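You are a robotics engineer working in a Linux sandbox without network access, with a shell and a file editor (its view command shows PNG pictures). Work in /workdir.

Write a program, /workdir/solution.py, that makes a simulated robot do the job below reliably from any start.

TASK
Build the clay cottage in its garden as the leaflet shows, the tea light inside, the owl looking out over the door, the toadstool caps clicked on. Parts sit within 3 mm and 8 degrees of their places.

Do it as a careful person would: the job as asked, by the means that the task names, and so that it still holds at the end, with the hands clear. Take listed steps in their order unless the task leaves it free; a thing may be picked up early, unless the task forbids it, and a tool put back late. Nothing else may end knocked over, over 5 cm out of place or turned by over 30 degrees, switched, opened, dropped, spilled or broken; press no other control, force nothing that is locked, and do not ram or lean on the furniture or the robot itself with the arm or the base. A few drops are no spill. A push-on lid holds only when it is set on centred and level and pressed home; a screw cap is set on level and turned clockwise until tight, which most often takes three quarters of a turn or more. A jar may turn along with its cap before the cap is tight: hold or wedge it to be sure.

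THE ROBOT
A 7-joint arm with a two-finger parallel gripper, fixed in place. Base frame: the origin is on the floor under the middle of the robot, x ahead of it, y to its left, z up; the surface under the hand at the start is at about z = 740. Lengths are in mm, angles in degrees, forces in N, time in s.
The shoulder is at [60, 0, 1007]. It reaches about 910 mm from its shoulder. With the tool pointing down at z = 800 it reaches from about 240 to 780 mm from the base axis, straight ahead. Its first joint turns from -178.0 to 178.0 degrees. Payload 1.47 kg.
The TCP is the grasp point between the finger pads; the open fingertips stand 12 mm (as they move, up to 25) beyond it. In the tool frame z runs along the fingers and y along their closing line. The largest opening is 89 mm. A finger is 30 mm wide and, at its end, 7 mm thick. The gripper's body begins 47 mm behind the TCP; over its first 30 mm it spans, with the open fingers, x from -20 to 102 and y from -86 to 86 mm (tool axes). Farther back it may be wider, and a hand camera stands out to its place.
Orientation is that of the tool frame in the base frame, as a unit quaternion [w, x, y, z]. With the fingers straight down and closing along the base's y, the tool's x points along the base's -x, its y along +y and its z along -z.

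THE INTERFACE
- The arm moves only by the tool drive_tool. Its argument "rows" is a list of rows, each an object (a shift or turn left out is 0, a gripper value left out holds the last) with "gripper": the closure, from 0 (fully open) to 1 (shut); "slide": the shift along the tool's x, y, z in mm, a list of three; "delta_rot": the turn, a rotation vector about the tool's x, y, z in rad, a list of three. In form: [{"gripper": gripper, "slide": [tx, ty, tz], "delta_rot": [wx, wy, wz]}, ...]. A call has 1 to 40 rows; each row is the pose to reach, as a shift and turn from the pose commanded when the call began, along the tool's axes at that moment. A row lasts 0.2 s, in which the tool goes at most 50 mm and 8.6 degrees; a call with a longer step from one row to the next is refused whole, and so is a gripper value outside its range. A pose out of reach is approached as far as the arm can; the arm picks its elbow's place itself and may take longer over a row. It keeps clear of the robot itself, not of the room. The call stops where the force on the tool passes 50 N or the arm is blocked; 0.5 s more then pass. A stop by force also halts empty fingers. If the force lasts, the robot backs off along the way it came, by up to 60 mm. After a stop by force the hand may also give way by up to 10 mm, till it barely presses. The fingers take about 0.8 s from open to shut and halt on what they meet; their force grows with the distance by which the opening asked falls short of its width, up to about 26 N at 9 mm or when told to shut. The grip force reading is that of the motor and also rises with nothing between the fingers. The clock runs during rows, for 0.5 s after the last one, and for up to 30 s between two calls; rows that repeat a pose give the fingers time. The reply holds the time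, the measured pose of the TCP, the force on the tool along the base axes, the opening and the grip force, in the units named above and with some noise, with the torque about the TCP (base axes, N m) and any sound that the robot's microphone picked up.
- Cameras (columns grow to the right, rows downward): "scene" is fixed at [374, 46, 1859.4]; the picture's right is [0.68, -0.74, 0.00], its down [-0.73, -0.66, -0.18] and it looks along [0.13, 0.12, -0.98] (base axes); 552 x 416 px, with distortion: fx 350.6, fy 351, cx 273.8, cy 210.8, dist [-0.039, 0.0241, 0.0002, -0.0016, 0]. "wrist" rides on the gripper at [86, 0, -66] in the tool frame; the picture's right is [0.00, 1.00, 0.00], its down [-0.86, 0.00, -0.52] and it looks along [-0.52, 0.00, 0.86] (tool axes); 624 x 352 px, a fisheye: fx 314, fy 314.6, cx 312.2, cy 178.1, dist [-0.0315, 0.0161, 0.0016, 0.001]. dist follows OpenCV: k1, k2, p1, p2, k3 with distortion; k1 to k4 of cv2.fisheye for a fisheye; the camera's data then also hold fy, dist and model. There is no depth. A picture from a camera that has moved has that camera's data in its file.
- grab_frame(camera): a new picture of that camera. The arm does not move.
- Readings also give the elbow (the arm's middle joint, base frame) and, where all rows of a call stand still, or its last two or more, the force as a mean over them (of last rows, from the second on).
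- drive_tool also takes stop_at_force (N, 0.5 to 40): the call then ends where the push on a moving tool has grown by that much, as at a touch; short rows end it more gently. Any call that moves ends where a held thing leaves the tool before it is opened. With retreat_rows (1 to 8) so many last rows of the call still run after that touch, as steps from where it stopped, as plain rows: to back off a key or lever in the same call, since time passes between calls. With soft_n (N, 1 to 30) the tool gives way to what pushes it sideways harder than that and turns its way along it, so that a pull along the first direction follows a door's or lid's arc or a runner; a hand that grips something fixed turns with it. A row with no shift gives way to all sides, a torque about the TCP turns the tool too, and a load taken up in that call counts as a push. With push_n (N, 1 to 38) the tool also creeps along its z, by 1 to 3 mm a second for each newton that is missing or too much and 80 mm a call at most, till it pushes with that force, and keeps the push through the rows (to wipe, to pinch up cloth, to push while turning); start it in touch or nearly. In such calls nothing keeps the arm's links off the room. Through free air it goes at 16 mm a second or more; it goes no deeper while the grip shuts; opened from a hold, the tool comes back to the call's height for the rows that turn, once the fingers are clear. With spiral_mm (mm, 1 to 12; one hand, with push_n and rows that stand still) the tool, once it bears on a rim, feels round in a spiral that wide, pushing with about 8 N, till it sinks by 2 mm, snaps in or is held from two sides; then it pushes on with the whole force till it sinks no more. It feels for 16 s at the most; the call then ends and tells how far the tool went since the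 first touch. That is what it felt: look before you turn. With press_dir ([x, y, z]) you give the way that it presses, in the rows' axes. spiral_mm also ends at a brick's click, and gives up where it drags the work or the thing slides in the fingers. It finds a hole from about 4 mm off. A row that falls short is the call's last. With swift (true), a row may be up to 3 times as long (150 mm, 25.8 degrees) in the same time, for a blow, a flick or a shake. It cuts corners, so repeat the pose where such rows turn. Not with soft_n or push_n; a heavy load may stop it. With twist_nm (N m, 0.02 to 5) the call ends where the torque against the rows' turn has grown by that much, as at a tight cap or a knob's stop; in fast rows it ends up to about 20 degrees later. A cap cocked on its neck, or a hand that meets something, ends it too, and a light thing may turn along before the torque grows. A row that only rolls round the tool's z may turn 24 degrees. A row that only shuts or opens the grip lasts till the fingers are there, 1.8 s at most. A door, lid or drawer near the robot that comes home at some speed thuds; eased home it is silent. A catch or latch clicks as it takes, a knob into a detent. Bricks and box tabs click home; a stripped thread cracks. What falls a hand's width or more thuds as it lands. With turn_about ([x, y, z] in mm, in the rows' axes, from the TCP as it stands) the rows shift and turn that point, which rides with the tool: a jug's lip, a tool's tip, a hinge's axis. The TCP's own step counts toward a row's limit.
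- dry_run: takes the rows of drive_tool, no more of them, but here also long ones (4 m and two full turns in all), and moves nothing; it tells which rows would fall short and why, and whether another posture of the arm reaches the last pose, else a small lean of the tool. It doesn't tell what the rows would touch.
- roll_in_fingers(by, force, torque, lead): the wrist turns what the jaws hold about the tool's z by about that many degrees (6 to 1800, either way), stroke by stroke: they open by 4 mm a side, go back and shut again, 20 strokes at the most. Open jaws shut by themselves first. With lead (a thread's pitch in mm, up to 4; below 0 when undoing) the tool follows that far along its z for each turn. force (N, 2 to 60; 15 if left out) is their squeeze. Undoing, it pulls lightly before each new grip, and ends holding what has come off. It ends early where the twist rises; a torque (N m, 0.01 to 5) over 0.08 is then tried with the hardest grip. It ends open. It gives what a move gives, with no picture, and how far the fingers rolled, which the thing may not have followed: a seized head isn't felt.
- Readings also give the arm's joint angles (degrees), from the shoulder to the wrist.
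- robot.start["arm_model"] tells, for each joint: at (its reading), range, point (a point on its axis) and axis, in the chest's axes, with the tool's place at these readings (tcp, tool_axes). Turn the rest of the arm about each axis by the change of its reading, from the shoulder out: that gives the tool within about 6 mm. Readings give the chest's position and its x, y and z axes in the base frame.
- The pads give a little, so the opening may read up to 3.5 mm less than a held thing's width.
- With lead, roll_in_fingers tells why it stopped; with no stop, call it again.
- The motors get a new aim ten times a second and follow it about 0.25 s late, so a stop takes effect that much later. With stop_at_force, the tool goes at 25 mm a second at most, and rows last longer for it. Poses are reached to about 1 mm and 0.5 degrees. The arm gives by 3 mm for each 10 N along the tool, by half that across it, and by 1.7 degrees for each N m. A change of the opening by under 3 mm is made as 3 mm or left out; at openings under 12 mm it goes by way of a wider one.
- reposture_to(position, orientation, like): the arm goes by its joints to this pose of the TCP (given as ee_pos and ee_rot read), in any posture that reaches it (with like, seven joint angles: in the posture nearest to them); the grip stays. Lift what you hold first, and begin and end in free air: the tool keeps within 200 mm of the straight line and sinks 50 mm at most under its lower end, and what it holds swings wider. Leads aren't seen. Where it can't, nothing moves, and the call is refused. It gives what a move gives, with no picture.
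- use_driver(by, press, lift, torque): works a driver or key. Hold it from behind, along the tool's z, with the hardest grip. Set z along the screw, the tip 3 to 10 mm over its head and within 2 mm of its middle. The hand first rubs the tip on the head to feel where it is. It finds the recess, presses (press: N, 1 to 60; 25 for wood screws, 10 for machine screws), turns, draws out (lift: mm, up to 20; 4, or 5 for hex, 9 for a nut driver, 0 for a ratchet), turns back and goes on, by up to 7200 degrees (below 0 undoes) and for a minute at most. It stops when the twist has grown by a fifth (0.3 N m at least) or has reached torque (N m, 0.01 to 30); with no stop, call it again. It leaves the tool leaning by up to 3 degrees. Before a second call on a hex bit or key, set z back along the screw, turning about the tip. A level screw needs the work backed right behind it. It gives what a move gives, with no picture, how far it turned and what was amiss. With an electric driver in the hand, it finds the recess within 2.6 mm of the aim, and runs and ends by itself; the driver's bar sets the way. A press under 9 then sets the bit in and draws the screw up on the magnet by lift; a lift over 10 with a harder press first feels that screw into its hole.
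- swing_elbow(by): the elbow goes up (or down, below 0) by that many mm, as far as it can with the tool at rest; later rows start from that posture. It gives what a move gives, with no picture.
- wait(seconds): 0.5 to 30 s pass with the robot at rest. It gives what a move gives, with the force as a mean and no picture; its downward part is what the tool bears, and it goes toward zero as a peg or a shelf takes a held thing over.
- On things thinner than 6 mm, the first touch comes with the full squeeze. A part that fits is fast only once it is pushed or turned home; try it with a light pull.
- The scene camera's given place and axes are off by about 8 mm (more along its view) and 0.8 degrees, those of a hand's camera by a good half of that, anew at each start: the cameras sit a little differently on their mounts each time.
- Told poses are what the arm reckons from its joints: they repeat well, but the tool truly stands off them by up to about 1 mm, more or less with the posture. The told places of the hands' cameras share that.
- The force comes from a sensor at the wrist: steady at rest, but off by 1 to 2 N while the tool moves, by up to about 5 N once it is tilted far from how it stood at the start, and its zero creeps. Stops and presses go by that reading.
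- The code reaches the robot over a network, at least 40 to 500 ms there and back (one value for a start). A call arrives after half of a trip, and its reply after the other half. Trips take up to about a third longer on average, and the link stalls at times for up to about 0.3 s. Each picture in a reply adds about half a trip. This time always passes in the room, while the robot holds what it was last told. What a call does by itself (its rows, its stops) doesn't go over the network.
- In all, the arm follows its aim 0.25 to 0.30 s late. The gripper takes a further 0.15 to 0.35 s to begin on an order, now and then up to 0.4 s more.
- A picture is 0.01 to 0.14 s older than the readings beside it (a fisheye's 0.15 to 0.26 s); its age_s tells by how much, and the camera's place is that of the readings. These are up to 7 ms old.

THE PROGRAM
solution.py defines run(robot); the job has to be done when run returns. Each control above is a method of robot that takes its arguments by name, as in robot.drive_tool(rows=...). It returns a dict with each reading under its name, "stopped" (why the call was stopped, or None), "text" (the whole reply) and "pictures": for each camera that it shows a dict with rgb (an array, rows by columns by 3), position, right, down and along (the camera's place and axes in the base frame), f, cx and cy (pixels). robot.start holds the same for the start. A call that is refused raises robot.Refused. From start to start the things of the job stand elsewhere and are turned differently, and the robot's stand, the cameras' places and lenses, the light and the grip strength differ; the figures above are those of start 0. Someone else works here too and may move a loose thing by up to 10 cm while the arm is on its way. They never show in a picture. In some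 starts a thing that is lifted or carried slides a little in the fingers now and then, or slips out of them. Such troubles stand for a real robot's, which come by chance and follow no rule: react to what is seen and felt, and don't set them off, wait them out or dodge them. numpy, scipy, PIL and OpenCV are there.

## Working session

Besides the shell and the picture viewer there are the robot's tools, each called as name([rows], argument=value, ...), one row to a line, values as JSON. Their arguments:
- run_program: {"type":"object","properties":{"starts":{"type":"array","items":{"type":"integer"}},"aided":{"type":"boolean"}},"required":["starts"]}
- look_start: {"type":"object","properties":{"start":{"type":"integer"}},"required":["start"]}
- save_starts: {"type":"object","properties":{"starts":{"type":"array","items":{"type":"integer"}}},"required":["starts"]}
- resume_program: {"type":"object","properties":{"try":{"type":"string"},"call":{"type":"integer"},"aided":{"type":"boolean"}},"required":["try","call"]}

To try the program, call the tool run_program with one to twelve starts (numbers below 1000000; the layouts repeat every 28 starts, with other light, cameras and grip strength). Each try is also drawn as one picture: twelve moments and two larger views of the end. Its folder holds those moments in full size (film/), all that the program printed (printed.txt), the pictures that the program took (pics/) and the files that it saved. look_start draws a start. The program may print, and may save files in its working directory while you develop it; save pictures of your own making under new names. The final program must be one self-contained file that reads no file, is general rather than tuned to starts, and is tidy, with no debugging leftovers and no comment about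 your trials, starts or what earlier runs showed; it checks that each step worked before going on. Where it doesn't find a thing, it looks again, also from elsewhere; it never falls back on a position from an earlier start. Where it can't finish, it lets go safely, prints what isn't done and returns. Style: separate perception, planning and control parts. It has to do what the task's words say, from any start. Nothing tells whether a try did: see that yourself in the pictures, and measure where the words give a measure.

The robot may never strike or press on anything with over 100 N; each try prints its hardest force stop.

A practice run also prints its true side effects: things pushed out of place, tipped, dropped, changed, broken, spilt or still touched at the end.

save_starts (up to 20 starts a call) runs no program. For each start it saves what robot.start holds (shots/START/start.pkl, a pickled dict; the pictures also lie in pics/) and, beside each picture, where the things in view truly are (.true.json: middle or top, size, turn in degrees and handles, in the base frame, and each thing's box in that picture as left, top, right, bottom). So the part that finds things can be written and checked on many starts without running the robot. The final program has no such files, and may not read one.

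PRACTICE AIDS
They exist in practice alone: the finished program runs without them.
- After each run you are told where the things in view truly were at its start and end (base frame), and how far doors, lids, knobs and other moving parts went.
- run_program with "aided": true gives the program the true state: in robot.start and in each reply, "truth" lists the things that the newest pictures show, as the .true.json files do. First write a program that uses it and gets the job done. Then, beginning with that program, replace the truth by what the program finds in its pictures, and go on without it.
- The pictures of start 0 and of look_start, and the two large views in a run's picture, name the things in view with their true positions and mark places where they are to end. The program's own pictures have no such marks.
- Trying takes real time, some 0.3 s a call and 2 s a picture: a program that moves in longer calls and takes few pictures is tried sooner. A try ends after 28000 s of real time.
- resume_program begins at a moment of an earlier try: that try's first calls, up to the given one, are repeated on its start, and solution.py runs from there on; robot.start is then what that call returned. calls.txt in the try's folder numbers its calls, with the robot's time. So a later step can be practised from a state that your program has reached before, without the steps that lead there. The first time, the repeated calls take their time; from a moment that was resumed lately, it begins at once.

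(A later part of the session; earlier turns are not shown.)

```bash
cd /workdir && cat src/c_vision.py src/d_search.py
```

```text
# ======================================================================================
# Perception: cameras, and fitting the shapes to the edges in their pictures.
# ======================================================================================

# Brightness and two colour differences; the latter weigh more, since shade leaves them alone.
COLOUR_AXES = np.array([[0.5, 0.5, 0.5], [1.2, -1.2, 0.0], [0.6, 0.6, -1.2]], np.float32)
PROFILE_STEP = 0.5
CELL = 2.0


@dataclass(eq=False)
class Body:
    """A shape at a pose in the base frame."""
    name: str
    shape: Shape
    pose: np.ndarray

    @property
    def middle(self):
        return apply(self.pose, self.shape.middle)

    def at(self, pose):
        return Body(self.name, self.shape, pose)

    def distance(self, points):
        return self.shape.distance(apply(inverse(self.pose), points))

    def relief(self):
        """The first cell of the table's grid under the body, and the body's heights from there on."""
        corners = apply(self.pose, self.shape.corners)[:, :2] / CELL
        first, last = np.floor(corners.min(0)).astype(int), np.ceil(corners.max(0)).astype(int)
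        cells = np.mgrid[first[0]:last[0] + 1, first[1]:last[1] + 1].reshape(2, -1).T
        eye = self.middle + (0, 0, 1e6)
        rays = unit(np.c_[cells * CELL, np.full(len(cells), TABLE_Z)] - eye) @ self.pose[:3, :3]
        depth = np.concatenate([self.shape.cast(apply(inverse(self.pose), eye), some)[0]
                                for some in np.array_split(rays, len(rays) // 2000 + 1)])
        return first, np.maximum(eye[2] - depth, 0).astype(np.float32).reshape(last - first + 1)


class View:
    """A picture with its camera, and the bodies of the hand that stand in its way."""

    def __init__(self, picture, correction=np.eye(4), hand=()):
        self.rgb = picture["rgb"].astype(np.float32)
        self.size = np.array(self.rgb.shape[1::-1])
        self.told = shift(*picture["position"])
        axes = np.array([picture["right"], picture["down"], picture["along"]], float).T
        self.told[:3, :3] = Rotation.from_matrix(axes).as_matrix()
        self.pose = self.told @ correction
        self.focal = np.array([picture["f"], picture.get("fy", picture["f"])])
        self.centre = np.array([picture["cx"], picture["cy"]])
        self.dist = np.array(picture.get("dist", np.zeros(5)), float)
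        self.fisheye = picture.get("model") == "fisheye"
        self.hand = list(hand)
        self.features = cv2.GaussianBlur(self.rgb @ COLOUR_AXES.T, (0, 0), 0.6)

    @property
    def eye(self):
        return self.pose[:3, 3]

    def project(self, points):
        """The pixels of points in the base frame."""
        p = apply(inverse(self.pose), points)
        if self.fisheye:
            radius = np.hypot(p[..., 0], p[..., 1]) + 1e-9
            angle = np.arctan2(radius, p[..., 2])
            flat = p[..., :2] * (angle * np.polyval(np.r_[self.dist[::-1], 1], angle ** 2) / radius)[..., None]
        else:
            k1, k2, p1, p2, k3 = self.dist
            x, y = (np.clip(p[..., i] / np.maximum(p[..., 2], 1), -2, 2) for i in (0, 1))
            r2 = x * x + y * y
            scale = 1 + r2 * (k1 + r2 * (k2 + r2 * k3))
            flat = np.stack([x * scale + 2 * p1 * x * y + p2 * (r2 + 2 * x * x),
                             y * scale + 2 * p2 * x * y + p1 * (r2 + 2 * y * y)], -1)
        return flat * self.focal + self.centre

    def rays(self, pixels):
        """The directions, in the base frame, in which pixels look."""
        flat = ((np.asarray(pixels, float) - self.centre) / self.focal).reshape(-1, 1, 2)
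        undistort = cv2.fisheye.undistortPoints if self.fisheye else cv2.undistortPoints
        flat = undistort(flat, np.eye(3), self.dist).reshape(-1, 2)
        return unit(np.c_[flat, np.ones(len(flat))]) @ self.pose[:3, :3].T

    def shows(self, pixels, margin=2):
        inside = ((pixels >= margin) & (pixels <= self.size - 1 - margin)).all(-1)
        if self.fisheye:
            inside &= np.linalg.norm((pixels - self.centre) / self.focal, axis=-1) < 1.03
        return inside

    def cast(self, rays, bodies):
        """For each ray: the distance, colour and index of the first body that it meets (-1: the table)."""
        depth, owner = np.full(len(rays), np.inf), np.full(len(rays), -1)
        colour = np.tile(np.array(TABLE_COLOUR, float), (len(rays), 1))
        for index, body in enumerate(list(bodies) + self.hand):
            towards = body.middle - self.eye
            near = np.flatnonzero(towards @ towards - np.maximum(rays @ towards, 0) ** 2 < body.shape.radius ** 2)
            if len(near):
                reach, face = body.shape.cast(apply(inverse(body.pose), self.eye), rays[near] @ body.pose[:3, :3])
                first = reach < depth[near]
                near, face = near[first], face[first]
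                upward = body.shape.planes[face, :3] @ body.pose[2, :3]
                depth[near], owner[near] = reach[first], index
                colour[near] = body.shape.colours[face] * (0.58 + 0.42 * upward)[:, None]
        return depth, colour, owner


def sample(image, pixels):
    """Interpolates an image at a table of pixels."""
    pixels = pixels.astype(np.float32)
    return cv2.remap(image, pixels[..., 0], pixels[..., 1], cv2.INTER_LINEAR, borderMode=cv2.BORDER_REPLICATE)


class Edges:
    """The edges that a body should show in a view, and how well the picture bears them out nearby."""

    def __init__(self, view, body, others, reach, most=450):
        self.view = view
        points, tangents = body.shape.edges_from(apply(inverse(body.pose), view.eye))
        world = apply(body.pose, points)
        pixels = view.project(world)
        along = view.project(world + 0.1 * tangents @ body.pose[:3, :3].T) - pixels
        pixel_size = np.linalg.norm(world - view.eye, axis=1) / view.focal[0]
        keep = np.flatnonzero(view.shows(pixels, 3) & (np.linalg.norm(along, axis=1) * pixel_size > 0.025))
        keep = keep[::max(1, len(keep) // (2 * most))]
        normals = unit(along[keep])[:, ::-1] * (1, -1)
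        contrast = np.zeros((0, 3))
        if len(keep):
            contrast = self._expected_contrast(world[keep], pixels[keep], normals, body, others)
        clear = np.linalg.norm(contrast, axis=1) > 14
        keep = keep[clear]
        self.points, self.pixels, self.normals = points[keep], pixels[keep], normals[clear]
        self.offsets = np.arange(-reach, reach + PROFILE_STEP / 2, PROFILE_STEP)
        self.response = self._response(unit(contrast[clear])) if len(keep) else np.zeros((0, len(self.offsets)))
        level = max(np.median(view.features[::8, ::8, 0]), 40.0)
        self.strength = self.response / (self.response + 0.035 * level)

    def __len__(self):
        return len(self.points)

    def _expected_contrast(self, world, pixels, normals, body, others):
        """The step in colour across each edge; zero where it is hidden or borders on the hand."""
        view, bodies = self.view, [body] + list(others)
        distance = np.linalg.norm(world - view.eye, axis=1)
        before, after = (view.cast(view.rays(pixels + side * 0.6 * normals), bodies) for side in (-1, 1))
        own = [(owner == 0) & (np.abs(depth - distance) < 7) for depth, _, owner in (before, after)]
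        free = [(depth > distance - 7) & (owner < len(bodies)) for depth, _, owner in (before, after)]
        return (after[1] - before[1]) @ COLOUR_AXES.T * ((own[0] | own[1]) & free[0] & free[1])[:, None]

    def _response(self, contrast):
        """The slope of the picture across each edge, in the expected sense."""
        offsets = np.r_[self.offsets[0] - PROFILE_STEP, self.offsets, self.offsets[-1] + PROFILE_STEP]
        across = self.pixels[:, None] + offsets[:, None] * self.normals[:, None]
        along = (self.normals[:, ::-1] * (1, -1))[:, None]
        colours = sum(sample(self.view.features, across + k * along) for k in (-1.2, 0, 1.2)) / 3
        profile = (colours * contrast[:, None]).sum(2)
        return np.maximum(profile[:, 2:] - profile[:, :-2], 0) / (2 * PROFILE_STEP)

    def offset_at(self, pose):
        """How far across its edge each point lies when the body is at a pose."""
        return ((self.view.project(apply(pose, self.points)) - self.pixels) * self.normals).sum(1)

    def slopes(self, pose):
        """The change of those offsets with each of the six numbers of a step of the body."""
        here = self.offset_at(pose)
        return np.stack([(self.offset_at(pose @ step(0.05 * e)) - here) / 0.05 for e in np.eye(6)], 1)

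    def match(self, offsets, tolerance):
        """The distance from each offset to the best edge of the picture near it, and that edge's strength."""
        r = self.response
        peak = (r[:, 1:-1] >= r[:, :-2]) & (r[:, 1:-1] > r[:, 2:])
        closeness = np.exp(-0.5 * ((self.offsets[1:-1] - offsets[:, None]) / tolerance) ** 2)
        best = (peak * np.sqrt(r[:, 1:-1]) * closeness).argmax(1)
        rows = np.arange(len(r))
        a, b, c = (r[rows, best + k] for k in range(3))
        found = self.offsets[best + 1] + PROFILE_STEP * np.clip((a - c) / (2 * (a - 2 * b + c) - 1e-9), -1, 1)
        return found - offsets, self.strength[rows, best + 1] * peak[rows, best]

    def weighted_match(self, pose, tolerance):
        error, strength = self.match(self.offset_at(pose), tolerance)
        return error, strength ** 2 / (1 + (error / (0.6 * tolerance)) ** 2) ** 2


@dataclass
class Fit:
    """A pose, the share of the expected edges that the pictures bear out, and how many there are."""
    pose: np.ndarray
    score: float
    count: int


def search_pose(edge_sets, pose, spans):
    """The best pose on a grid that reaches as far as spans along the six numbers of a step."""
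    slopes = [edges.slopes(pose) for edges in edge_sets]
    speed = np.sqrt((np.vstack(slopes) ** 2).mean(0)) + 1e-6
    counts = np.minimum(np.ceil(np.array(spans) * speed / 0.8), 12).astype(int)
    grid = np.array(list(itertools.product(*[np.linspace(-s, s, 2 * n + 1) for s, n in zip(spans, counts)])))
    total = np.zeros(len(grid))
    for edges, slope in zip(edge_sets, slopes):
        rows = np.arange(0, len(edges), max(1, sum(map(len, edge_sets)) // 350))
        table = ndimage.gaussian_filter1d(edges.strength[rows] ** 2, 1.0, axis=1)
        table[:, [0, -1]] = 0
        index = np.rint((grid @ slope[rows].T - edges.offsets[0]) / PROFILE_STEP).astype(int)
        total += table[np.arange(len(rows)), np.clip(index, 0, table.shape[1] - 1)].sum(1)
    return pose @ step(grid[total.argmax()])


def refine_pose(edge_sets, pose, prior, sigmas, tolerances):
    """Least squares on the matched edges, held to a prior pose by sigmas for the six numbers of a step."""
    stiffness = np.diag(1 / np.maximum(sigmas, 1e-3) ** 2)
    for tolerance in tolerances:
        normal, gradient = stiffness.copy(), stiffness @ difference(pose, prior)
        for edges in edge_sets:
            error, weight = edges.weighted_match(pose, tolerance)
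            slope = edges.slopes(pose)
            normal += slope.T @ (slope * weight[:, None])
            gradient += slope.T @ (weight * error)
        pose = pose @ step(np.linalg.solve(normal, gradient))
    return pose


def fit_body(views, body, others, sigmas, spans=None):
    """Fits a body to views, starting at its pose; with spans, a search of that reach comes first."""
    def edges_at(at, reach):
        return [edges for edges in (Edges(view, body.at(at), others, reach) for view in views) if len(edges)]

    pose, edge_sets = body.pose, []
    if spans is not None:
        nearest = min(np.linalg.norm(body.middle - view.eye) for view in views)
        travel = np.linalg.norm(spans[:3]) + np.radians(max(spans[3:])) * body.shape.radius
        edge_sets = edges_at(pose, min(np.ceil(travel * views[0].focal[0] / nearest) + 2, 45))
        if edge_sets:
            pose = search_pose(edge_sets, pose, spans)
    for tolerances in ((2.5, 2.0, 1.5), (1.5, 1.2, 1.0), (1.0, 1.0)):
        edge_sets = edges_at(pose, 5)
        if not edge_sets:
            return Fit(body.pose, 0.0, 0)
        pose = refine_pose(edge_sets, pose, body.pose, sigmas, tolerances)
    error, strength = np.hstack([edges.match(edges.offset_at(pose), 1.0) for edges in edge_sets])
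    return Fit(pose, float(np.mean((np.abs(error) < 0.8) & (strength > 0.4))), len(error))


def calibrate_camera(views, body):
    """Finds together how the hand's camera sits on its mount and where a body is, from many sides of it."""
    fits = [(view, fit_body([view], body, [], (20, 20, 10, 1, 1, 5), (18, 18, 9, 0, 0, 0))) for view in views]
    fits = [(view, fit) for view, fit in fits if fit.score > 0.5 and fit.count > 150]
    matrix = np.vstack([np.c_[view.told[:3, :3], -np.eye(3)[:, :2]] for view, _ in fits] + [0.02 * np.eye(5)])
    wanted = np.concatenate([(body.pose - fit.pose)[:3, 3] for _, fit in fits] + [np.zeros(5)])
    first = np.linalg.lstsq(matrix, wanted, rcond=None)[0]
    correction, pose = shift(*first[:3]), shift(*first[3:]) @ body.pose
    sigmas = np.array([8, 8, 8, 0.8, 0.8, 0.8, 30, 30, 0.1, 0.02, 0.02, 10])
    for tolerance in (4.0, 3.0, 2.0, 1.5, 1.0, 1.0):
        normal = np.diag(1 / sigmas ** 2)
        gradient = normal @ np.r_[difference(correction, np.eye(4)), difference(pose, on_table(*pose[:2, 3], yaw_of(pose)))]
        for view, _ in fits:
            view.pose = view.told @ correction
            edges = Edges(view, body.at(pose), [], 8)
            error, weight = edges.weighted_match(pose, tolerance)
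            weight *= 30 / len(edges)
            moved = [view.pose @ step(-0.05 * e) @ inverse(view.pose) @ pose for e in np.eye(6)]
            slope = np.c_[np.stack([edges.offset_at(m) / 0.05 for m in moved], 1), edges.slopes(pose)]
            normal += slope.T @ (slope * weight[:, None])
            gradient += slope.T @ (weight * error)
        delta = np.linalg.solve(normal, gradient)
        correction, pose = correction @ step(delta[:6]), pose @ step(delta[6:])
    for view in views:
        view.pose = view.told @ correction
    return correction, pose

# ======================================================================================
# Perception: finding things by their colours and outlines.
# ======================================================================================

TONE_AXES = np.array([[1 / 3, 1, 0], [1 / 3, -1, -1], [1 / 3, 0, 1]], np.float32)
ON_TABLE = (20, 20, 0.3, 0.1, 0.1, 20)


def tone_of(rgb):
    """Brightness and two colour ratios, as logarithms."""
    return np.log(np.asarray(rgb, np.float32) + 8) @ TONE_AXES


def likeness(deviation, darker, brighter, hue):
    light = deviation[..., 0] / np.where(deviation[..., 0] < 0, darker, brighter)
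    return np.exp(-0.5 * (light ** 2 + (deviation[..., 1:] ** 2).sum(-1) / hue ** 2))


def table_tone(views, plate):
    """The tone of the table around the plate."""
    around = np.mgrid[-190:191:8, -160:161:8, 0:1].reshape(3, -1).T
    around = apply(plate.pose, around[plate.shape.distance(around) > 15])
    tones = []
    for view in views:
        pixels = view.project(around)
        tones.append(tone_of(sample(view.rgb, pixels[None])[0])[view.shows(pixels)])
    return np.median(np.vstack(tones), 0)


class ColourMap:
    """Which pixels of a view show bare table, and which show a colour of the kit."""

    def __init__(self, view, table):
        self.view = view
        tones = tone_of(cv2.GaussianBlur(view.rgb, (0, 0), 0.6)) - table
        weight = likeness(tones, 0.25, 0.2, 0.06)[..., None].astype(np.float32)
        spread = cv2.blur(cv2.blur(np.dstack([tones * weight, weight]), (41, 41)), (41, 41))
        self.tones = tones - spread[..., :3] / (spread[..., 3:] + 0.02)
        self.table = likeness(self.tones, 0.4, 0.11, 0.045)
        self.bare = self.table / (self.table + 0.05)
        self.shares = {}

    def share(self, colour):
        """For each pixel, the chance that it shows this colour."""
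        if colour not in self.shares:
            tone = tone_of(colour) - tone_of(TABLE_COLOUR)
            alike = likeness(self.tones - tone, 0.5, 0.3, 0.05 + 0.17 * np.hypot(*tone[1:]))
            self.shares[colour] = (alike / (alike + self.table + 0.05)).astype(np.float32)
        return self.shares[colour]

    def spots(self, body, others, most):
        """Poses for a body that bring it onto the patches of its main colour that the other bodies don't explain."""
        view = self.view
        colour, anchor, size = main_colour(body)
        sigma = np.clip(0.25 * size * view.focal[0] / (view.eye[2] - anchor[2]), 1.5, 25)
        share = cv2.GaussianBlur(self.share(colour), (0, 0), sigma)
        surround = cv2.GaussianBlur(self.bare, (0, 0), 2.5 * sigma + 3)
        rows, columns = np.nonzero((share == ndimage.maximum_filter(share, int(4 * sigma))) & (share > 0.2))
        if not len(rows):
            return []
        pixels = np.c_[columns, rows]
        rays = view.rays(pixels)
        points = view.eye + rays * (anchor[2] - view.eye[2]) / np.minimum(rays[:, 2:], -0.1)
        owner = view.cast(rays, others)[2]
        unexplained = [k < 0 or k < len(others) and main_colour(others[k])[0] != colour for k in owner]
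        merit = share[rows, columns] * (0.1 + surround[rows, columns]) * view.shows(pixels) * unexplained
        merit *= np.hypot(*(points - SHOULDER)[:, :2].T) < 1200
        return [shift(*points[k] - anchor) @ body.pose for k in np.argsort(-merit)[:most] if merit[k] > 0.03]

    def match(self, body, others, slide=0):
        """How well a body's colours match, with none of them around it, after the best shift of up to slide pixels."""
        view = self.view
        corners = view.project(apply(body.pose, body.shape.corners))
        low, high = corners.min(0), corners.max(0)
        stride = max(1, int(np.sqrt(np.prod(high - low + 8)) / 32))
        first, last = (low - 5 * stride).astype(int), (high + 5 * stride).astype(int)
        grid = np.mgrid[first[0]:last[0] + 1:stride, first[1]:last[1] + 1:stride].transpose(1, 2, 0)
        pixels = grid.reshape(-1, 2)
        rays = view.rays(pixels)
        reach, face = body.shape.cast(apply(inverse(body.pose), view.eye), rays @ body.pose[:3, :3])
        depth = view.cast(rays, others)[0]
        covered, shown = np.isfinite(reach), view.shows(pixels, 0)
        gap = ndimage.distance_transform_edt(~covered.reshape(grid.shape[:2])).ravel()
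        inside, around = covered & (reach < depth) & shown, (gap > 1.2) & (gap < 4.5) & np.isinf(depth) & shown
        if inside.sum() < max(0.4 * covered.sum(), 8):
            return None, np.zeros(3)
        steps = np.arange(-3, 4) * slide / 3 if slide else [0]
        moves = np.array(list(itertools.product(steps, steps)))

        def total(image, chosen):
            return sample(image, pixels[chosen] + moves[:, None]).sum(1) if chosen.any() else 0

        colours = body.shape.colours[face]
        filled = sum(total(self.share(tuple(colour)), inside & (colours == colour).all(1))
                     for colour in np.unique(colours[inside], axis=0)) / inside.sum()
        count = around.sum() + 1
        score = (filled * (1 - total(self.share(main_colour(body)[0]), around) / count) ** 2
                 * (0.25 + 0.75 * (total(self.bare, around) + 1) / count))
        here, there = view.rays(view.project(body.middle) + [(0, 0), moves[score.argmax()]])
        return score.max(), (body.middle - view.eye)[2] * (there / there[2] - here / here[2])


def main_colour(body):
    """The colour that most of a body shows from above, the middle of that area, and its width."""
    colour, middle, width = top_view(body.name, tuple(body.pose[2, :3].round(1)))
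    return colour, apply(body.pose, middle), width


@functools.lru_cache
def top_view(name, up):
    shape = SHAPES[name]
    across = np.linalg.svd([up])[2][1:]
    steps = np.linspace(-shape.radius, shape.radius, 60)
    eye = shape.middle + 1e5 * np.array(up)
    rays = unit(shape.middle + np.array(list(itertools.product(steps, steps))) @ across - eye)
    reach, face = shape.cast(eye, rays)
    seen = np.isfinite(reach)
    colours, kind, counts = np.unique(shape.colours[face[seen]], axis=0, return_inverse=True, return_counts=True)
    points = (eye + rays[seen] * reach[seen, None])[kind.ravel() == counts.argmax()]
    return tuple(colours[counts.argmax()]), points.mean(0), np.sqrt(counts.max()) * (steps[1] - steps[0])


@dataclass
class Sighting:
    body: Body
    score: float


def search(name, maps, others, rests=(np.eye(4),), most=4):
    """The likeliest places of a thing that lies on the table in one of the resting poses, best first."""
    guesses = []
    for colour_map, rest in itertools.product(maps, rests):
        start = Body(name, SHAPES[name], shift(z=TABLE_Z) @ rest)
        turns = range(0, SYMMETRY[name] if tilt_of(rest) < 1 else 360, 15 if start.shape.radius > 30 else 30)
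        for pose in colour_map.spots(start, others, most):
            anchor = main_colour(start.at(pose))[1]
            slide = 3 + 0.12 * start.shape.radius * colour_map.view.focal[0] / np.linalg.norm(anchor - colour_map.view.eye)
            best = Sighting(None, 0.0)
            for angle in turns:
                body = start.at(shift(*anchor) @ turn(z=angle) @ shift(*-anchor) @ pose)
                score, move = colour_map.match(body, others, slide)
                if score and score > best.score:
                    best = Sighting(body.at(shift(*move) @ body.pose), score)
            if best.score > 0.12:
                guesses.append(best)
    sightings = []
    for guess in distinct(guesses)[:most + 2]:
        sightings.append(confirm(guess.body, maps, others))
    return distinct(sightings)


def distinct(sightings):
    """The sightings, best first, without those that lie on a better one."""
    kept = []
    for sighting in sorted(sightings, key=lambda sighting: -sighting.score):
        if all(np.linalg.norm(sighting.body.middle - other.body.middle) > 0.7 * other.body.shape.radius for other in kept):
            kept.append(sighting)
    return kept


def confirm(body, maps, others):
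    """Fits a guess to the nearest views of it, and scores it by edges and by colours."""
    seeing = [m for m in maps if m.match(body, others)[0] is not None]
    seeing = sorted(seeing, key=lambda m: np.linalg.norm(m.view.eye - body.middle))[:3]
    if not seeing:
        return Sighting(body, 0.0)
    symmetry = SYMMETRY[body.name]
    about = body.shape.middle * (1, 1, 0)
    turns = range(0, 360, 180 if body.shape.radius > 40 else 30) if symmetry == 360 else [0]
    fits = [fit_body([m.view for m in seeing], body.at(body.pose @ shift(*about) @ turn(z=angle) @ shift(*-about)),
                     others, ON_TABLE, (6, 6, 0, 0, 0, 0 if symmetry == ROUND else 10)) for angle in turns]
    fit = max(fits, key=lambda fit: fit.score)
    body = body.at(fit.pose)
    colours = np.mean([m.match(body, others, 1)[0] or 0.0 for m in seeing])
    return Sighting(body, np.sqrt(fit.score * colours))


def table_plan(maps, image_of, points):
    """The mean, over the views that show them, of the maps' values at a table of points."""
    total, count = np.zeros(points.shape[:-1], np.float32), np.zeros(points.shape[:-1], np.float32)
    for colour_map in maps:
        pixels = colour_map.view.project(points)
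        shown = colour_map.view.shows(pixels)
        total += shown * sample(image_of(colour_map), pixels)
        count += shown
    return total / np.maximum(count, 1)


def search_leaflet(maps, others):
    """The leaflet's foot is a straight border of its own length between paper and bare table."""
    pitch, half = 8, SHAPES["leaflet"].high[0]
    cells = np.mgrid[-500:1300:pitch, -1000:1200:pitch, TABLE_Z:TABLE_Z + 1].transpose(1, 2, 3, 0)[:, :, 0]
    window = np.mgrid[-32:33, -32:33, 0:1].transpose(1, 2, 3, 0)[:, :, 0] * pitch
    paper, bare = table_plan(maps, lambda m: m.share(PAPER), cells), table_plan(maps, lambda m: m.bare, cells)
    strips = [(paper, -half, half, 0, 80), (1 - bare, -half, 40 - half, 0, 40), (1 - bare, half - 40, half, 0, 40),
              (bare, -half, half, -24, 0), (bare, -half - 40, -half, 0, 24), (bare, half, half + 40, 0, 24)]
    guesses = []
    for yaw in range(0, 360, 4):
        x, y, _ = apply(turn(z=-yaw), window).transpose(2, 0, 1)
        score = 1.0
        for image, left, right, front, back in strips:
            kernel = ((x > left) & (x < right) & (y > front) & (y < back)).astype(np.float32)
            score = score * cv2.filter2D(image, -1, kernel / kernel.sum(), borderType=cv2.BORDER_CONSTANT)
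        x, y, _ = cells.reshape(-1, 3)[score.argmax()]
        guesses.append(Sighting(Body("leaflet", SHAPES["leaflet"], on_table(x, y, yaw)), score.max()))
    sightings = []
    for guess in distinct(guesses)[:3]:
        fit = fit_body([m.view for m in maps], guess.body, others, ON_TABLE, (24, 10, 0, 0, 0, 4))
        sightings.append(Sighting(guess.body.at(fit.pose), fit.score * min(1.0, 5 * guess.score)))
    return distinct(sightings)
```

```bash
cd /workdir && cat src/e_planning.py src/f_control.py
```

```text
# ======================================================================================
# Planning: the arm's reach, room for the hand, grips and routes.
# ======================================================================================

SHOULDER = np.array([60.0, 0.0, 1007.0])
UPPER_ARM, FOREARM, WRIST_LENGTH, WRIST_OFFSET = 297.7, 351.2, 246.8, 76.0
LEAST_STRETCH, FULL_STRETCH, COLUMN_RADIUS = 160.0, 642.0, 100.0
TOOL_DOWN = turn(y=180)
LEANS = (0, 3, -3, 8, -8, 16, -16, 24, -24, 32, -32, 40, -40, 48, -48)
HOVER, CRUISING_HEIGHT, TURN_PER_ROW = 8.0, 130.0, 7.5


class Posture:
    """How the arm stands for each of some tool poses, with its elbow up."""

    def __init__(self, poses):
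        tcp, sideways, axis = poses[:, :3, 3] - SHOULDER, poses[:, :3, 0], poses[:, :3, 2]
        outward = unit(tcp - (tcp * axis).sum(1, keepdims=True) * axis)
        wrist = tcp - WRIST_LENGTH * axis - WRIST_OFFSET * outward
        stretch = np.linalg.norm(wrist, axis=1, keepdims=True)
        along = (UPPER_ARM ** 2 + stretch ** 2 - FOREARM ** 2) / (2 * stretch)
        upward = unit((0, 0, 1) - wrist * wrist[:, 2:] / stretch ** 2)
        elbow = wrist * along / stretch + upward * np.sqrt(np.maximum(UPPER_ARM ** 2 - along ** 2, 0))
        self.links = SHOULDER + np.stack([elbow + share * (wrist - elbow) for share in np.linspace(0, 1, 6)], 1)
        self.twist = np.degrees(np.arctan2((np.cross(outward, sideways) * axis).sum(1), (outward * sideways).sum(1)))
        self.stretch = stretch[:, 0]
        self.reserve = np.minimum(FULL_STRETCH - self.stretch, np.hypot(*wrist[:, :2].T) - LEAST_STRETCH)


def fingertip(opening):
    """How far the fingertips stand beyond the TCP."""
    return np.sqrt(55 ** 2 - (opening / 2 - 9) ** 2) - 29.9


def finger_boxes(opening):
    inner, tip = opening / 2, fingertip(opening)
    return [box(width, (side * inner, side * (inner + thickness)), (tip - root, tip - end)) for side in (-1, 1)
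            for width, thickness, root, end in ((32, 7.5, 45, 0), (20, 15, 45, 10), (34, 36, 70, 42))]


def box_surface(corners, spacing):
    low, high = corners.min(0), corners.max(0)
    grid = np.array(list(itertools.product(*[np.linspace(a, b, int((b - a) / spacing) + 2) for a, b in zip(low, high)])))
    return grid[((grid == low) | (grid == high)).any(1)]


@functools.lru_cache
def hand_points(opening):
    """Points all over the hand, in the tool frame."""
    bulk = [box(44, opening + 88, (-77, -45)), box((20, 114), 76, (-100, -44)), box(84, 114, (-150, -75))]
    wrist = lathe([(104, z) for z in range(-290, -149, 14)])
    return np.vstack([box_surface(part, 6) for part in finger_boxes(opening)]
                     + [box_surface(part, 11) for part in bulk] + [wrist])


class Terrain:
    """The heights of the bodies on the table. What clears it also clears it from any higher place."""

    MARGINS = (1, 3, 6, 12)
    LINK_RADIUS = 64

    def __init__(self, bodies):
        patches = [body.relief for body in bodies] or [(np.zeros(2, int), np.zeros((1, 1), np.float32))]
        self.origin = np.min([corner for corner, _ in patches], 0) - self.LINK_RADIUS
        far = np.max([corner + heights.shape for corner, heights in patches], 0) + self.LINK_RADIUS
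        ground = np.zeros(far - self.origin, np.float32)
        for corner, heights in patches:
            x, y = corner - self.origin
            area = ground[x:x + heights.shape[0], y:y + heights.shape[1]]
            np.maximum(area, heights, out=area)
        self.layers = np.stack([self._widen(ground, margin, cv2.MORPH_ELLIPSE) for margin in self.MARGINS], -1)
        self.link_layer = self._widen(ground, self.LINK_RADIUS, cv2.MORPH_RECT)

    @staticmethod
    def _widen(ground, margin, outline):
        cells = 2 * int(np.ceil(margin / CELL)) + 1
        widened = cv2.dilate(ground, cv2.getStructuringElement(outline, (cells, cells)))
        return widened + margin * (widened > TABLE_Z + PLATE_TOP + 1)

    def _cells(self, points):
        cells = np.rint(points[..., :2] / CELL).astype(int) - self.origin
        return tuple(np.clip(cells[..., i], 0, self.link_layer.shape[i] - 1) for i in (0, 1))

    def room(self, poses, points):
        """For each pose, the widest margin by which points that ride with it clear the bodies; 0 if by none."""
        result = []
        for pose in poses:
            world = apply(pose, points)
            clear = (world[:, 2:] >= self.layers[self._cells(world)]).all(0)
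            free = world[:, 2].min() > TABLE_Z + 0.5 and np.hypot(*(world - SHOULDER)[:, :2].T).min() > COLUMN_RADIUS
            result.append(max(np.array(self.MARGINS) * clear) * free)
        return np.array(result)

    def admits(self, posture, slack=0):
        """For each pose of a posture, whether the arm reaches it with its forearm clear."""
        floor = np.maximum(self.link_layer[self._cells(posture.links)], TABLE_Z + self.LINK_RADIUS)
        return (posture.reserve > -slack) & (posture.links[..., 2] >= floor).all(1)


def pose_costs(poses, lift, terrain, points):
    """How awkward it is to bring the hand straight down by lift to each pose; infinite where it can't be done."""
    poses = np.asarray(poses)
    below, above = Posture(poses), Posture(raised(poses, lift))
    able = np.flatnonzero(terrain.admits(below) & (above.reserve > 0))
    room, twist = terrain.room(poses[able], points), np.abs(below.twist[able])
    costs = np.full(len(poses), np.inf)
    costs[able] = (np.where(room > 0, 12 / np.maximum(room, 1) - 1, np.inf)
                   + np.maximum(20 - above.reserve[able], 0) / 8 + np.maximum(twist - 155, 0) / 8 + twist / 400)
    return costs


@dataclass
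class Grip:
    """A way to hold a part: the tool's pose in the part's frame, the width there, and what speaks against it."""
    tool: np.ndarray
    width: float
    depth: float
    cost: float

    def opening(self, gap):
        return min(self.width + 2 * gap, FULL_OPENING)


@functools.lru_cache
def grips_of(name):
    """The fingers come from above, or lean about their closing line with a corner of the pad leading."""
    grips, shape = [], SHAPES[name]
    for hold in HOLDS[name]:
        for heading, offset, lean in itertools.product(hold.headings, hold.offsets, LEANS):
            sine, cosine = abs(np.sin(np.radians(lean))), np.cos(np.radians(lean))
            from_side = min(16, hold.span / 4 / max(sine, 1e-6))
            from_tip = (hold.span / 2 - from_side * sine) / cosine
            tool = (turn(z=heading) @ shift(z=hold.lowest + hold.span / 2) @ turn(y=lean) @ TOOL_DOWN
                    @ shift(x=np.sign(lean) * (16 - from_side) + offset, z=from_tip - fingertip(hold.width)))
            if (not offset or abs(lean) < 10) and shape.distance(apply(tool, hand_points(hold.width + 4))).min() > 0:
                cost = hold.cost + abs(lean) / 8 + abs(offset) / 8
                grips.append(Grip(tool, hold.width, shape.high[2] - hold.lowest, cost))
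    return sorted(grips, key=lambda grip: grip.cost)


@dataclass
class Transfer:
    """A grip, with the poses of the part where it is taken and where it is set down."""
    grip: Grip
    source: np.ndarray
    target: np.ndarray
    cost: float


def alike(name, pose):
    """All the poses in which a part looks as it does in this one."""
    return [pose @ turn(z=angle) for angle in range(0, 360, SYMMETRY[name])]


def plan_transfer(part, targets, depth, terrain):
    """The least awkward way to bring a part down by depth into one of the target poses, or None."""
    sources = alike(part.name, part.pose)
    targets = [pose for target in targets for pose in alike(part.name, target)]
    best = None
    for grip in grips_of(part.name):
        if best and grip.cost >= best.cost:
            break
        taking = pose_costs([pose @ grip.tool for pose in sources], grip.depth, terrain,
                            hand_points(grip.opening(TAKING_GAP)))
        if np.isfinite(taking.min()):
            setting = pose_costs([pose @ grip.tool for pose in targets], depth + HOVER, terrain,
                                 hand_points(grip.opening(RELEASE_GAP)))
            cost = grip.cost + taking.min() + setting.min()
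            if cost < (best.cost if best else np.inf):
                best = Transfer(grip, sources[taking.argmin()], targets[setting.argmin()], cost)
    return best


def azimuth_of(point):
    return np.degrees(np.arctan2(*(point - SHOULDER)[1::-1]))


def from_polar(azimuth, radius, z, lean_x, lean_y, twist):
    """A tool pose from its place about the shoulder, its lean there, and its twist."""
    return (shift(*SHOULDER[:2]) @ turn(z=azimuth) @ shift(radius, 0, z) @ turn(lean_x, lean_y) @ turn(x=180)
            @ turn(z=twist))


def to_polar(pose, wrist_angle):
    """The numbers for from_polar; the twist is counted on the same side of the wrist's stop as wrist_angle."""
    azimuth = azimuth_of(pose[:3, 3])
    local = turn(z=-azimuth) @ shift(*-SHOULDER[:2]) @ pose
    lean = unit(np.cross((0, 0, -1), local[:3, 2])) * (180 - tilt_of(local))
    twist = yaw_of(turn(x=180) @ turn(*-lean) @ local)
    return np.array([azimuth, local[0, 3], local[2, 3], *lean[:2], wrist_angle + wrap(twist - wrist_angle)])


def within_reach(pose):
    """The pose, drawn in towards the shoulder if the arm is too short for it."""
    inward = unit((SHOULDER - pose[:3, 3]) * (1, 1, 0))
    for _ in range(6):
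        pose = shift(*inward * max(Posture(pose[None]).stretch[0] - FULL_STRETCH, 0)) @ pose
    return pose


def rise(pose, top):
    """The way straight up from a pose, as far as the arm's length allows."""
    heights = np.linspace(0, top - pose[2, 3], int((top - pose[2, 3]) / 15) + 2)[1:]
    return [pose] + [within_reach(raised(pose, height)) for height in heights]


def plan_route(start, wrist_angle, goal, terrain, points):
    """Three legs, up, round the shoulder and down, on which points that ride with the tool stay clear; or None."""
    hanging = max(pose[2, 3] - apply(pose, points)[:, 2].min() for pose in (start, goal))
    distance = np.linalg.norm(goal[:2, 3] - start[:2, 3])
    lowest = max(start[2, 3], goal[2, 3], TABLE_Z + hanging + min(distance, CRUISING_HEIGHT))
    for extra, detour in itertools.product((0, 25, 60, 110, 170, 250), (0, 100, 200)):
        up, down = rise(start, lowest + extra), rise(goal, lowest + extra)[::-1]
        first, last = to_polar(up[-1], wrist_angle), to_polar(down[0], Posture(goal[None]).twist[0])
        shares = np.linspace(0, 1, int(max(np.abs(last - first) * (1, 0.1, 0.1, 0.5, 0.5, 0.25)) + detour / 5) + 2)
        across = np.array([within_reach(from_polar(*first + share * (last - first) - (0, bulge, 0, 0, 0, 0)))
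                           for share, bulge in zip(shares, detour * np.sin(np.pi * shares))])
        if terrain.admits(Posture(across), slack=1).all() and terrain.room(across, points).min() >= 12:
            return [up, list(across), down]
    return None


def plan_look(point, distance, like, mount, terrain, points):
    """A tool pose from which the camera sees a point, near to a distance and to the orientation of like; or None."""
    azimuth, options = azimuth_of(point), []
    for yaw, lean, farther, aside in itertools.product(range(-180, 180, 30), (0, 12, 24, 36, -15), (0, 30, 70, 130),
                                                       (4, 14, -4)):
        pose = turn(z=azimuth) @ turn(y=-lean) @ turn(z=yaw - azimuth) @ like
        pose[:3, 3] += point - apply(pose @ mount @ turn(x=aside), (0, 0, distance + farther))
        if (pose @ mount)[2, 2] < -0.45:
            options.append((abs(yaw) / 15 + abs(lean) / 6 + farther / 30 + abs(aside - 4) / 12, pose))
    poses = np.array([pose for _, pose in sorted(options, key=lambda option: option[0])])
    posture = Posture(poses)
    for pose in poses[terrain.admits(posture) & (np.abs(posture.twist) < 177)]:
        if terrain.room([pose], points)[0] >= 6:
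            return pose
    return None


def timed(path, speed):
    """One pose for each row along a path, with a gentle start and end; speed is in mm a row."""
    steps = [difference(a, b) for a, b in zip(path, path[1:])]
    rows = [max(np.linalg.norm(s[:3]) / speed, np.linalg.norm(s[3:]) / TURN_PER_ROW, 1e-6) for s in steps]
    marks, ramp = np.r_[0, np.cumsum(rows)], 3
    count = int(np.ceil(marks[-1])) + min(ramp, int(3 * marks[-1]))
    pace = np.minimum(np.minimum(np.arange(1, count + 1), np.arange(count, 0, -1)), ramp)
    places = np.interp(np.cumsum(pace) / pace.sum() * marks[-1], marks, np.arange(len(path)))
    indices = np.minimum(places.astype(int), len(steps) - 1)
    return [path[k] @ step(steps[k] * (place - k)) for k, place in zip(indices, places)]

# ======================================================================================
# Control: the arm, the camera, and the work itself.
# ======================================================================================


class Trouble(Exception):
    """Something did not go as planned."""


class Arm:
    """Moves the tool to poses in the base frame and keeps the latest readings."""

    def __init__(self, robot):
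        self.robot = robot
        self._note(robot.start)

    def _note(self, reply):
        self.pose = shift(*reply["ee_pos"])
        self.pose[:3, :3] = Rotation.from_quat(np.roll(reply["ee_rot"], -1)).as_matrix()
        self.opening, self.force = reply["opening"], np.array(reply["force"], float)
        self.wrist_angle, self.stopped, self.text = reply["joint angles"][6], reply["stopped"], reply["text"]

    def drive(self, poses, opening=None, **options):
        """Runs one row for each pose; tells whether nothing stopped them."""
        for first in range(0, len(poses), 40):
            rows = []
            for pose in poses[first:first + 40]:
                delta = difference(self.pose, pose)
                rows.append({"slide": delta[:3].tolist(), "delta_rot": np.radians(delta[3:]).tolist()})
                if opening is not None:
                    rows[-1]["gripper"] = float(np.clip(1 - opening / 89, 0, 1))
            self._note(self.robot.drive_tool(rows=rows, **options))
            if self.stopped:
                return False
        return True

    def follow(self, path, speed=40.0, opening=None, **options):
        poses = timed([self.pose] + list(path), speed)
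        return self.drive(poses + poses[-1:] * 2, opening, **options)

    def settle(self, pose, tolerance=0.25):
        """Creeps up on a nearby pose until the readings agree with it."""
        for _ in range(4):
            error = difference(self.pose, pose)
            if np.linalg.norm(error[:3]) < tolerance and np.linalg.norm(error[3:]) < tolerance:
                break
            self.follow([pose], 10.0)

    def set_opening(self, opening):
        self.drive([self.pose] * 2, opening)


class Camera:
    """The camera on the hand, with what has been learnt about its mount and its colours."""

    def __init__(self, robot, arm):
        self.robot, self.arm = robot, arm
        self.mount = inverse(arm.pose) @ View(robot.start["pictures"]["wrist"]).told
        self.correction, self.table = np.eye(4), tone_of(TABLE_COLOUR)

    def view(self):
        view = View(self.robot.grab_frame(camera="wrist")["pictures"]["wrist"], self.correction)
        self.arm.pose = view.told @ inverse(self.mount)
        fingers = Shape(*[(part, HOLE) for part in finger_boxes(self.arm.opening)], spacing=50)
        view.hand = [Body("fingers", fingers, self.arm.pose)]
        return view

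    def maps(self, views):
        return [ColourMap(view, self.table) for view in views]


SURE = 0.5


class Builder:
    """Finds the kit and puts it together."""

    def __init__(self, robot):
        self.arm = Arm(robot)
        self.camera = Camera(robot, self.arm)
        self.fixed = {}
        self.loose, self.placed = [], []
        self.held = None

    @property
    def bodies(self):
        return list(self.fixed.values()) + self.loose + self.placed

    def others(self, *apart):
        return [body for body in self.bodies if body not in apart]

    def host(self, seat):
        return next(body for body in self.bodies if body.name == seat.host and body not in self.loose)

    # ---- moving about

    def travel(self, goal, opening=None):
        points = hand_points(round(max(self.arm.opening, opening or 0)))
        if self.held:
            points = np.vstack([points, apply(self.held.pose, self.held.shape.points)])
        legs = plan_route(self.arm.pose, self.arm.wrist_angle, goal, Terrain(self.bodies), points)
        if legs is None:
            raise Trouble("there is no clear way")
        for leg, new_opening in zip(legs, (None, opening, opening)):
            if np.abs(difference(leg[0], leg[-1])).max() > 0.5 or len(leg) > 2:
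                if not self.arm.follow(leg[1:], opening=new_opening):
                    raise Trouble(f"the arm was stopped: {self.arm.stopped}")

    def look_at(self, point, distance, like=None, opening=None):
        like = self.arm.pose if like is None else like
        points = hand_points(round(max(self.arm.opening, opening or 0)))
        pose = plan_look(point, distance, like, self.camera.mount, Terrain(self.bodies), points)
        if pose is None:
            raise Trouble("there is no place to look from")
        self.travel(pose, opening)
        return self.camera.view()

    # ---- finding things

    def survey(self):
        views = []
        for azimuth in (90, 60, 30, 0, -30, -60):
            self.travel(from_polar(azimuth, 520, 1130, 0, -31, 0), FULL_OPENING)
            views.append(self.camera.view())
        plate = search("plate", self.camera.maps(views), [], most=2)[0].body
        self.camera.table = table_tone(views, plate)
        self.fixed["plate"] = plate
        self.fixed["leaflet"] = search_leaflet(self.camera.maps(views), [plate])[0].body
        self.calibrate(views)
        maps = self.camera.maps(views)
        self.fixed["leaflet"] = search_leaflet(maps, [plate])[0].body
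        rack = self.fixed["rack"] = search("rack", maps, self.bodies)[0].body
        for name, slot in RACKED:
            self.loose.append(Body(name, SHAPES[name], rack.pose @ shift(0, slot * RACK_PITCH, SLOT_FLOOR)))
        for name in dict.fromkeys(LOOSE):
            found = search(name, maps, self.bodies)
            note(name, [round(s.score, 2) for s in found])
            self.loose += [sighting.body for sighting in found[:LOOSE.count(name)]]

    def calibrate(self, survey):
        plate, views = self.fixed["plate"], []
        for twist, lean in ((-130, 0), (-65, -25), (0, 0), (65, -25), (130, 0)):
            like = from_polar(azimuth_of(plate.middle), 0, 0, 0, 0, twist) @ turn(y=-lean)
            views.append(self.look_at(plate.pose[:3, 3], 270, like))
        self.camera.correction, pose = calibrate_camera(views + survey, plate)
        self.fixed["plate"] = plate.at(pose)
        note("calibration", difference(np.eye(4), self.camera.correction), pose[:3, 3], yaw_of(pose))

    def refit(self, body, view, sigmas, spans=None):
        fit = fit_body([view], body, self.others(body), sigmas, spans)
        note("refit", body.name, difference(body.pose, fit.pose), round(fit.score, 2), fit.count)
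        return fit

    def update(self, body, pose):
        moved = body.at(pose)
        for group in (self.loose, self.placed):
            group[:] = [moved if other is body else other for other in group]
        if self.fixed.get(body.name) is body:
            self.fixed[body.name] = moved
        return moved

    # ---- handling parts

    def take(self, part, transfer):
        grip = transfer.grip
        part = self.update(part, transfer.source)
        opening = grip.opening(TAKING_GAP)
        view = self.look_at(part.middle, 130 + part.shape.radius, part.pose @ grip.tool, max(opening, 50))
        turning = 0 if SYMMETRY[part.name] == ROUND else 8
        fit = self.refit(part, view, (20, 20, 0.05, 0.02, 0.02, 10 if turning else 0), (6, 6, 0, 0, 0, turning))
        if fit.score < 0.4:
            raise Trouble(f"the {part.name} is not where it was")
        part = self.update(part, fit.pose)
        tool = part.pose @ grip.tool
        self.loose.remove(part)
        self.travel(raised(tool, grip.depth + 5), opening)
        self.arm.settle(raised(tool, grip.depth + 5), 0.7)
        if not self.arm.follow([tool], 5.0, stop_at_force=5):
            raise Trouble(f"the fingers met something at the {part.name}")
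        self.arm.settle(tool)
        self.arm.set_opening(0)
        note("gripped", self.arm.opening, grip.width, self.arm.force)
        view = self.camera.view()
        fit = self.refit(part, view, (2, 2, 0.05, 0.02, 0.02, 3 if turning else 0))
        self.held = part.at(inverse(self.arm.pose) @ fit.pose)
        note("held", difference(grip.tool, inverse(self.held.pose)))
        self.arm.follow([raised(self.arm.pose, 12)], 4.0)

    def put(self, seat, transfer):
        host = self.host(seat)
        relative = inverse(host.pose) @ transfer.target
        self.travel(raised(transfer.target, seat.depth + HOVER) @ inverse(self.held.pose))
        view = self.camera.view()
        part = self.held.at(self.arm.pose @ self.held.pose)
        turning = SYMMETRY[part.name] != ROUND
        self.refit(part, view, (2, 2, 2, 2, 2, 2 * turning))
        view.hand.append(part)
        host = self.update(host, self.refit(host, view, (2, 2, 0.05, 0.02, 0.02, 1), (2, 2, 0, 0, 0, 0)).pose)
        tool = host.pose @ relative @ inverse(self.held.pose)
        height = self.lower(tool, seat.depth)
        part = self.held.at(self.arm.pose @ self.held.pose)
        if seat.name == "cap":
            self.arm.drive([self.arm.pose] * 8, push_n=25)
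            note("pressed", self.arm.text, (self.arm.pose - tool)[:3, 3])
        self.arm.set_opening(transfer.grip.opening(RELEASE_GAP))
        self.held = None
        self.arm.follow([raised(self.arm.pose, transfer.grip.depth + 5)], 8.0)
        part = part.at(host.pose @ relative)
        self.placed.append(part)
        view = self.look_at(part.middle, 130 + part.shape.radius, opening=max(self.arm.opening, 50))
        self.update(part, self.refit(part, view, (2, 2, 0.05, 0.02, 0.02, 3 * turning), (2, 2, 0, 0, 0, 0)).pose)

    def lower(self, tool, depth):
        offsets = [(0, 0)] + [(r * np.cos(a), r * np.sin(a)) for r, n in ((0.8, 6), (1.6, 10))
                              for a in np.arange(n) * 2 * np.pi / n]
        start = depth + 2.5
        for offset in offsets:
            goal = shift(*offset) @ tool
            self.arm.settle(raised(goal, start), 0.2)
            heights = [start - 1.0]
            while heights[-1] > -2:
                heights.append(heights[-1] - (1.0 if min(start - 3 - heights[-1], heights[-1]) < 3 else 2.0))
            self.arm.drive([raised(goal, h) for h in heights], stop_at_force=3)
            height = self.arm.pose[2, 3] - tool[2, 3]
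            note("lower", np.array(offset), (self.arm.pose - goal)[:3, 3], self.arm.force, self.arm.stopped)
            if height < 2.0:
                return height
            start = height + 2.0
        raise Trouble("the part does not go in")

    def build(self):
        self.survey()
        for seats_left in map(list, STEPS):
            while seats_left:
                part = next(body for body in self.loose if body.name == seats_left[0].name)
                targets = [self.host(seat).pose @ seat.pose for seat in seats_left]
                transfer = plan_transfer(part, targets, seats_left[0].depth, Terrain(self.others(part)))
                seat = seats_left.pop(np.argmin([np.linalg.norm((t - transfer.target)[:3, 3]) for t in targets]))
                note("==", part.name, round(transfer.cost, 1), transfer.grip.width, round(180 - tilt_of(transfer.grip.tool)))
                self.take(part, transfer)
                self.put(seat, transfer)


def run(robot):
    Builder(robot).build()
```

```bash
cd /workdir && cat dev/hook.py dev/rl.py dev/lib.py dev/mk.sh dev/t_plan.py
```

```text
# ---- development hooks (not part of the final program)
import pickle as _pickle, time as _time, traceback as _tb
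np.set_printoptions(precision=2, suppress=True, linewidth=200)
_LOG = {"views": [], "fits": [], "moves": []}
_OUT = open("notes.txt", "w")
_STATE = {"calls": 0, "t": 0}
def note(*a):
    print("[%d]" % _STATE["calls"], *a, file=_OUT, flush=True)
class _Spy:
    def __init__(self, robot):
        self._r = robot; self.start = robot.start; self.Refused = robot.Refused
    def __getattr__(self, name):
        f = getattr(self._r, name)
        def call(**k):
            o = f(**k); _STATE["calls"] += 1
            if name == "grab_frame":
                _LOG["views"].append(dict(o["pictures"]["wrist"], truth=o.get("truth"), call=_STATE["calls"]))
            else:
                _LOG["moves"].append((_STATE["calls"], name, k, {x: y for x, y in o.items() if x not in ("pictures", "truth")}))
            return o
        return call
_fit_body = fit_body
_view = Camera.view
def _v(self):
    v = _view(self); v.index = len(_LOG["views"]) - 1
    _LOG["views"][-1].update(opening=self.arm.opening, tool=self.arm.pose.copy(), correction=self.correction.copy()); return v
Camera.view = _v
def fit_body(views, body, others, sigmas, spans=None):
    f = _fit_body(views, body, others, sigmas, spans)
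    if len(views) == 1:
        _LOG["fits"].append(dict(view=views[0].index, name=body.name, pose=body.pose, others=[(o.name, o.pose) for o in others],
                                 hand=[(o.name, o.pose) for o in views[0].hand[1:]], sigmas=sigmas, spans=spans, fit=f.pose, score=f.score, count=f.count))
    return f
_run = run
def run(robot):
    t = _time.process_time()
    try:
        _run(_Spy(robot))
    except Exception:
        note(_tb.format_exc()); print(_tb.format_exc()[-600:])
    finally:
        note("cpu %.0f s" % (_time.process_time() - t))
        _pickle.dump(_LOG, open("log.pkl", "wb"))
exec(open('/workdir/dev/lib.py').read())
class Run:
    def __init__(s,d):
        s.L=pickle.load(open(f'/workdir/runs/{d}/log.pkl','rb')); s.fits=s.L['fits']; s.views=s.L['views']; s.moves=s.L['moves']
    def view(s,i,hand=()):
        p=s.views[i]; v=View(p,p['correction'])
        v.hand=[Body('fingers',Shape(*[(b,HOLE) for b in finger_boxes(p['opening'])],spacing=50),p['tool'])]+[Body(n,SHAPES[n],P) for n,P in hand]
        v.tool=p['tool']; return v
    def get(s,k):
        f=s.fits[k]; return s.view(f['view'],f['hand']),Body(f['name'],SHAPES[f['name']],f['fit']),[Body(n,SHAPES[n],P) for n,P in f['others']],f
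    def at(s,call,name=None):
        return [k for k,f in enumerate(s.fits) if s.views[f['view']]['call']==call and name in(None,f['name'])]
    def show(s,ks,cols=4,scale=2,path='v/m.png',pad=20):
        ims=[]
        for k in ks:
            v,b,o,f=s.get(k); im=overlay(v,[b],o,scale=scale,pad=pad); cv2.putText(im,'%d %.2f'%(s.views[f['view']]['call'],f['score']),(2,14),0,0.5,(0,255,0),1); ims.append(im)
        montage(ims,cols,'/workdir/'+path)
def pose_of(o):
    P=shift(*o['ee_pos']); P[:3,:3]=Rotation.from_quat(np.roll(o['ee_rot'],-1)).as_matrix(); return P
import pickle,sys,time,json,glob
sys.path.insert(0,'/workdir/dev')
from mont import montage
for _f in sorted(glob.glob('/workdir/src/*.py')): exec(compile(open(_f).read(),_f,'exec'))
np.set_printoptions(precision=2,suppress=True,linewidth=170)
NAMES={'garden plate':'plate','electric tea light':'tea light','cottage door':'door','doorway gable':'doorway gable','cottage side wall':'side wall','window gable':'window gable','cottage roof':'roof','chimney':'chimney','chimney pot':'chimney pot','little owl':'owl','large fir tier':'large tier','medium fir tier':'medium tier','small fir tier':'small tier','picket fence':'fence'}
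def true_body(t):
    n=NAMES[t['name']]; P=shift(t['centre'][0],t['centre'][1],t['foot_top_z'][0])@turn(z=t['yaw'])
    if 'gable' in n: P=P@shift(y=-2.4)
    return Body(n,SHAPES[n],P)
def overlay(v,bodies,others=(),scale=3,pad=12,gamma=0.8):
    E=[Edges(v,b,[o for o in list(bodies)+list(others) if o is not b],5,most=3000) for b in bodies]
    px=np.vstack([e.pixels for e in E])
    if not len(px): return np.zeros((10,10,3),np.uint8)
    lo=np.maximum(px.min(0)-pad,0).astype(int); hi=np.minimum(px.max(0)+pad,v.size).astype(int)
    im=(255*(v.rgb[lo[1]:hi[1],lo[0]:hi[0],::-1]/255)**gamma).astype(np.uint8)
    im=cv2.resize(im,None,fx=scale,fy=scale,interpolation=cv2.INTER_CUBIC)
    for e,b in zip(E,bodies):
        if not len(e): continue
        er,st=e.match(e.offset_at(b.pose),1.0)
        for p,a,s in zip(e.pixels,er,st):
            c=(0,255,255) if abs(a)<0.8 and s>0.4 else (255,0,255)
            cv2.circle(im,tuple((((p-lo+0.5)*scale-0.5)*16).astype(int)),14,c,-1,cv2.LINE_AA,4)
    return im
#!/bin/bash
cd /workdir && cat src/*.py dev/hook.py > solution.py && python3 -c "import ast;ast.parse(open('solution.py').read())"
exec(open('/workdir/dev/lib.py').read())
def layout(s):
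    T={}
    for f in glob.glob(f'/workdir/shots/{s}/**/*.true.json',recursive=True):
        d=json.load(open(f)); d=d if isinstance(d,list) else d.get('things',d)
        for t in d: T[(t['name'],tuple(t['centre']))]=t
    B=[true_body(t) for t in T.values() if t['name'] in NAMES]
    return B
if __name__=='__main__':
  for s in eval(sys.argv[1]):
    B=layout(s); out=[]; t=time.time()
    host={'plate':[b for b in B if b.name=='plate'][0]}
    if len(B)!=16: print('  missing',16-len(B))
    for name,h,seats in STEPS:
        free=[host[h].pose@x for x in seats] if h in host else []
        for part in [b for b in B if b.name==name]:
            if not free: continue
            T=Terrain([b for b in B if b is not part]); tr=plan_transfer(part,free,T)
            r=np.linalg.norm(part.pose[:2,3]-SHOULDER[:2])
            if tr is None: out.append(f'{name}:NONE r{r:.0f}'); tgt=free[0]
            else:
                tgt=tr.target
                if tr.cost>3.9: out.append(f'{name}:{tr.cost:.0f}(l{180-tilt_of(tr.grip.tool):.0f} w{tr.grip.width:.0f} r{r:.0f})')
            k=np.argmin([np.linalg.norm(f[:3,3]-tgt[:3,3]) for f in free]); tgt=free.pop(k)
            B.remove(part); host[name]=part.at(tgt); B.append(host[name])
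    print(s,'%.0fs'%(time.time()-t),'; '.join(out),flush=True)
```

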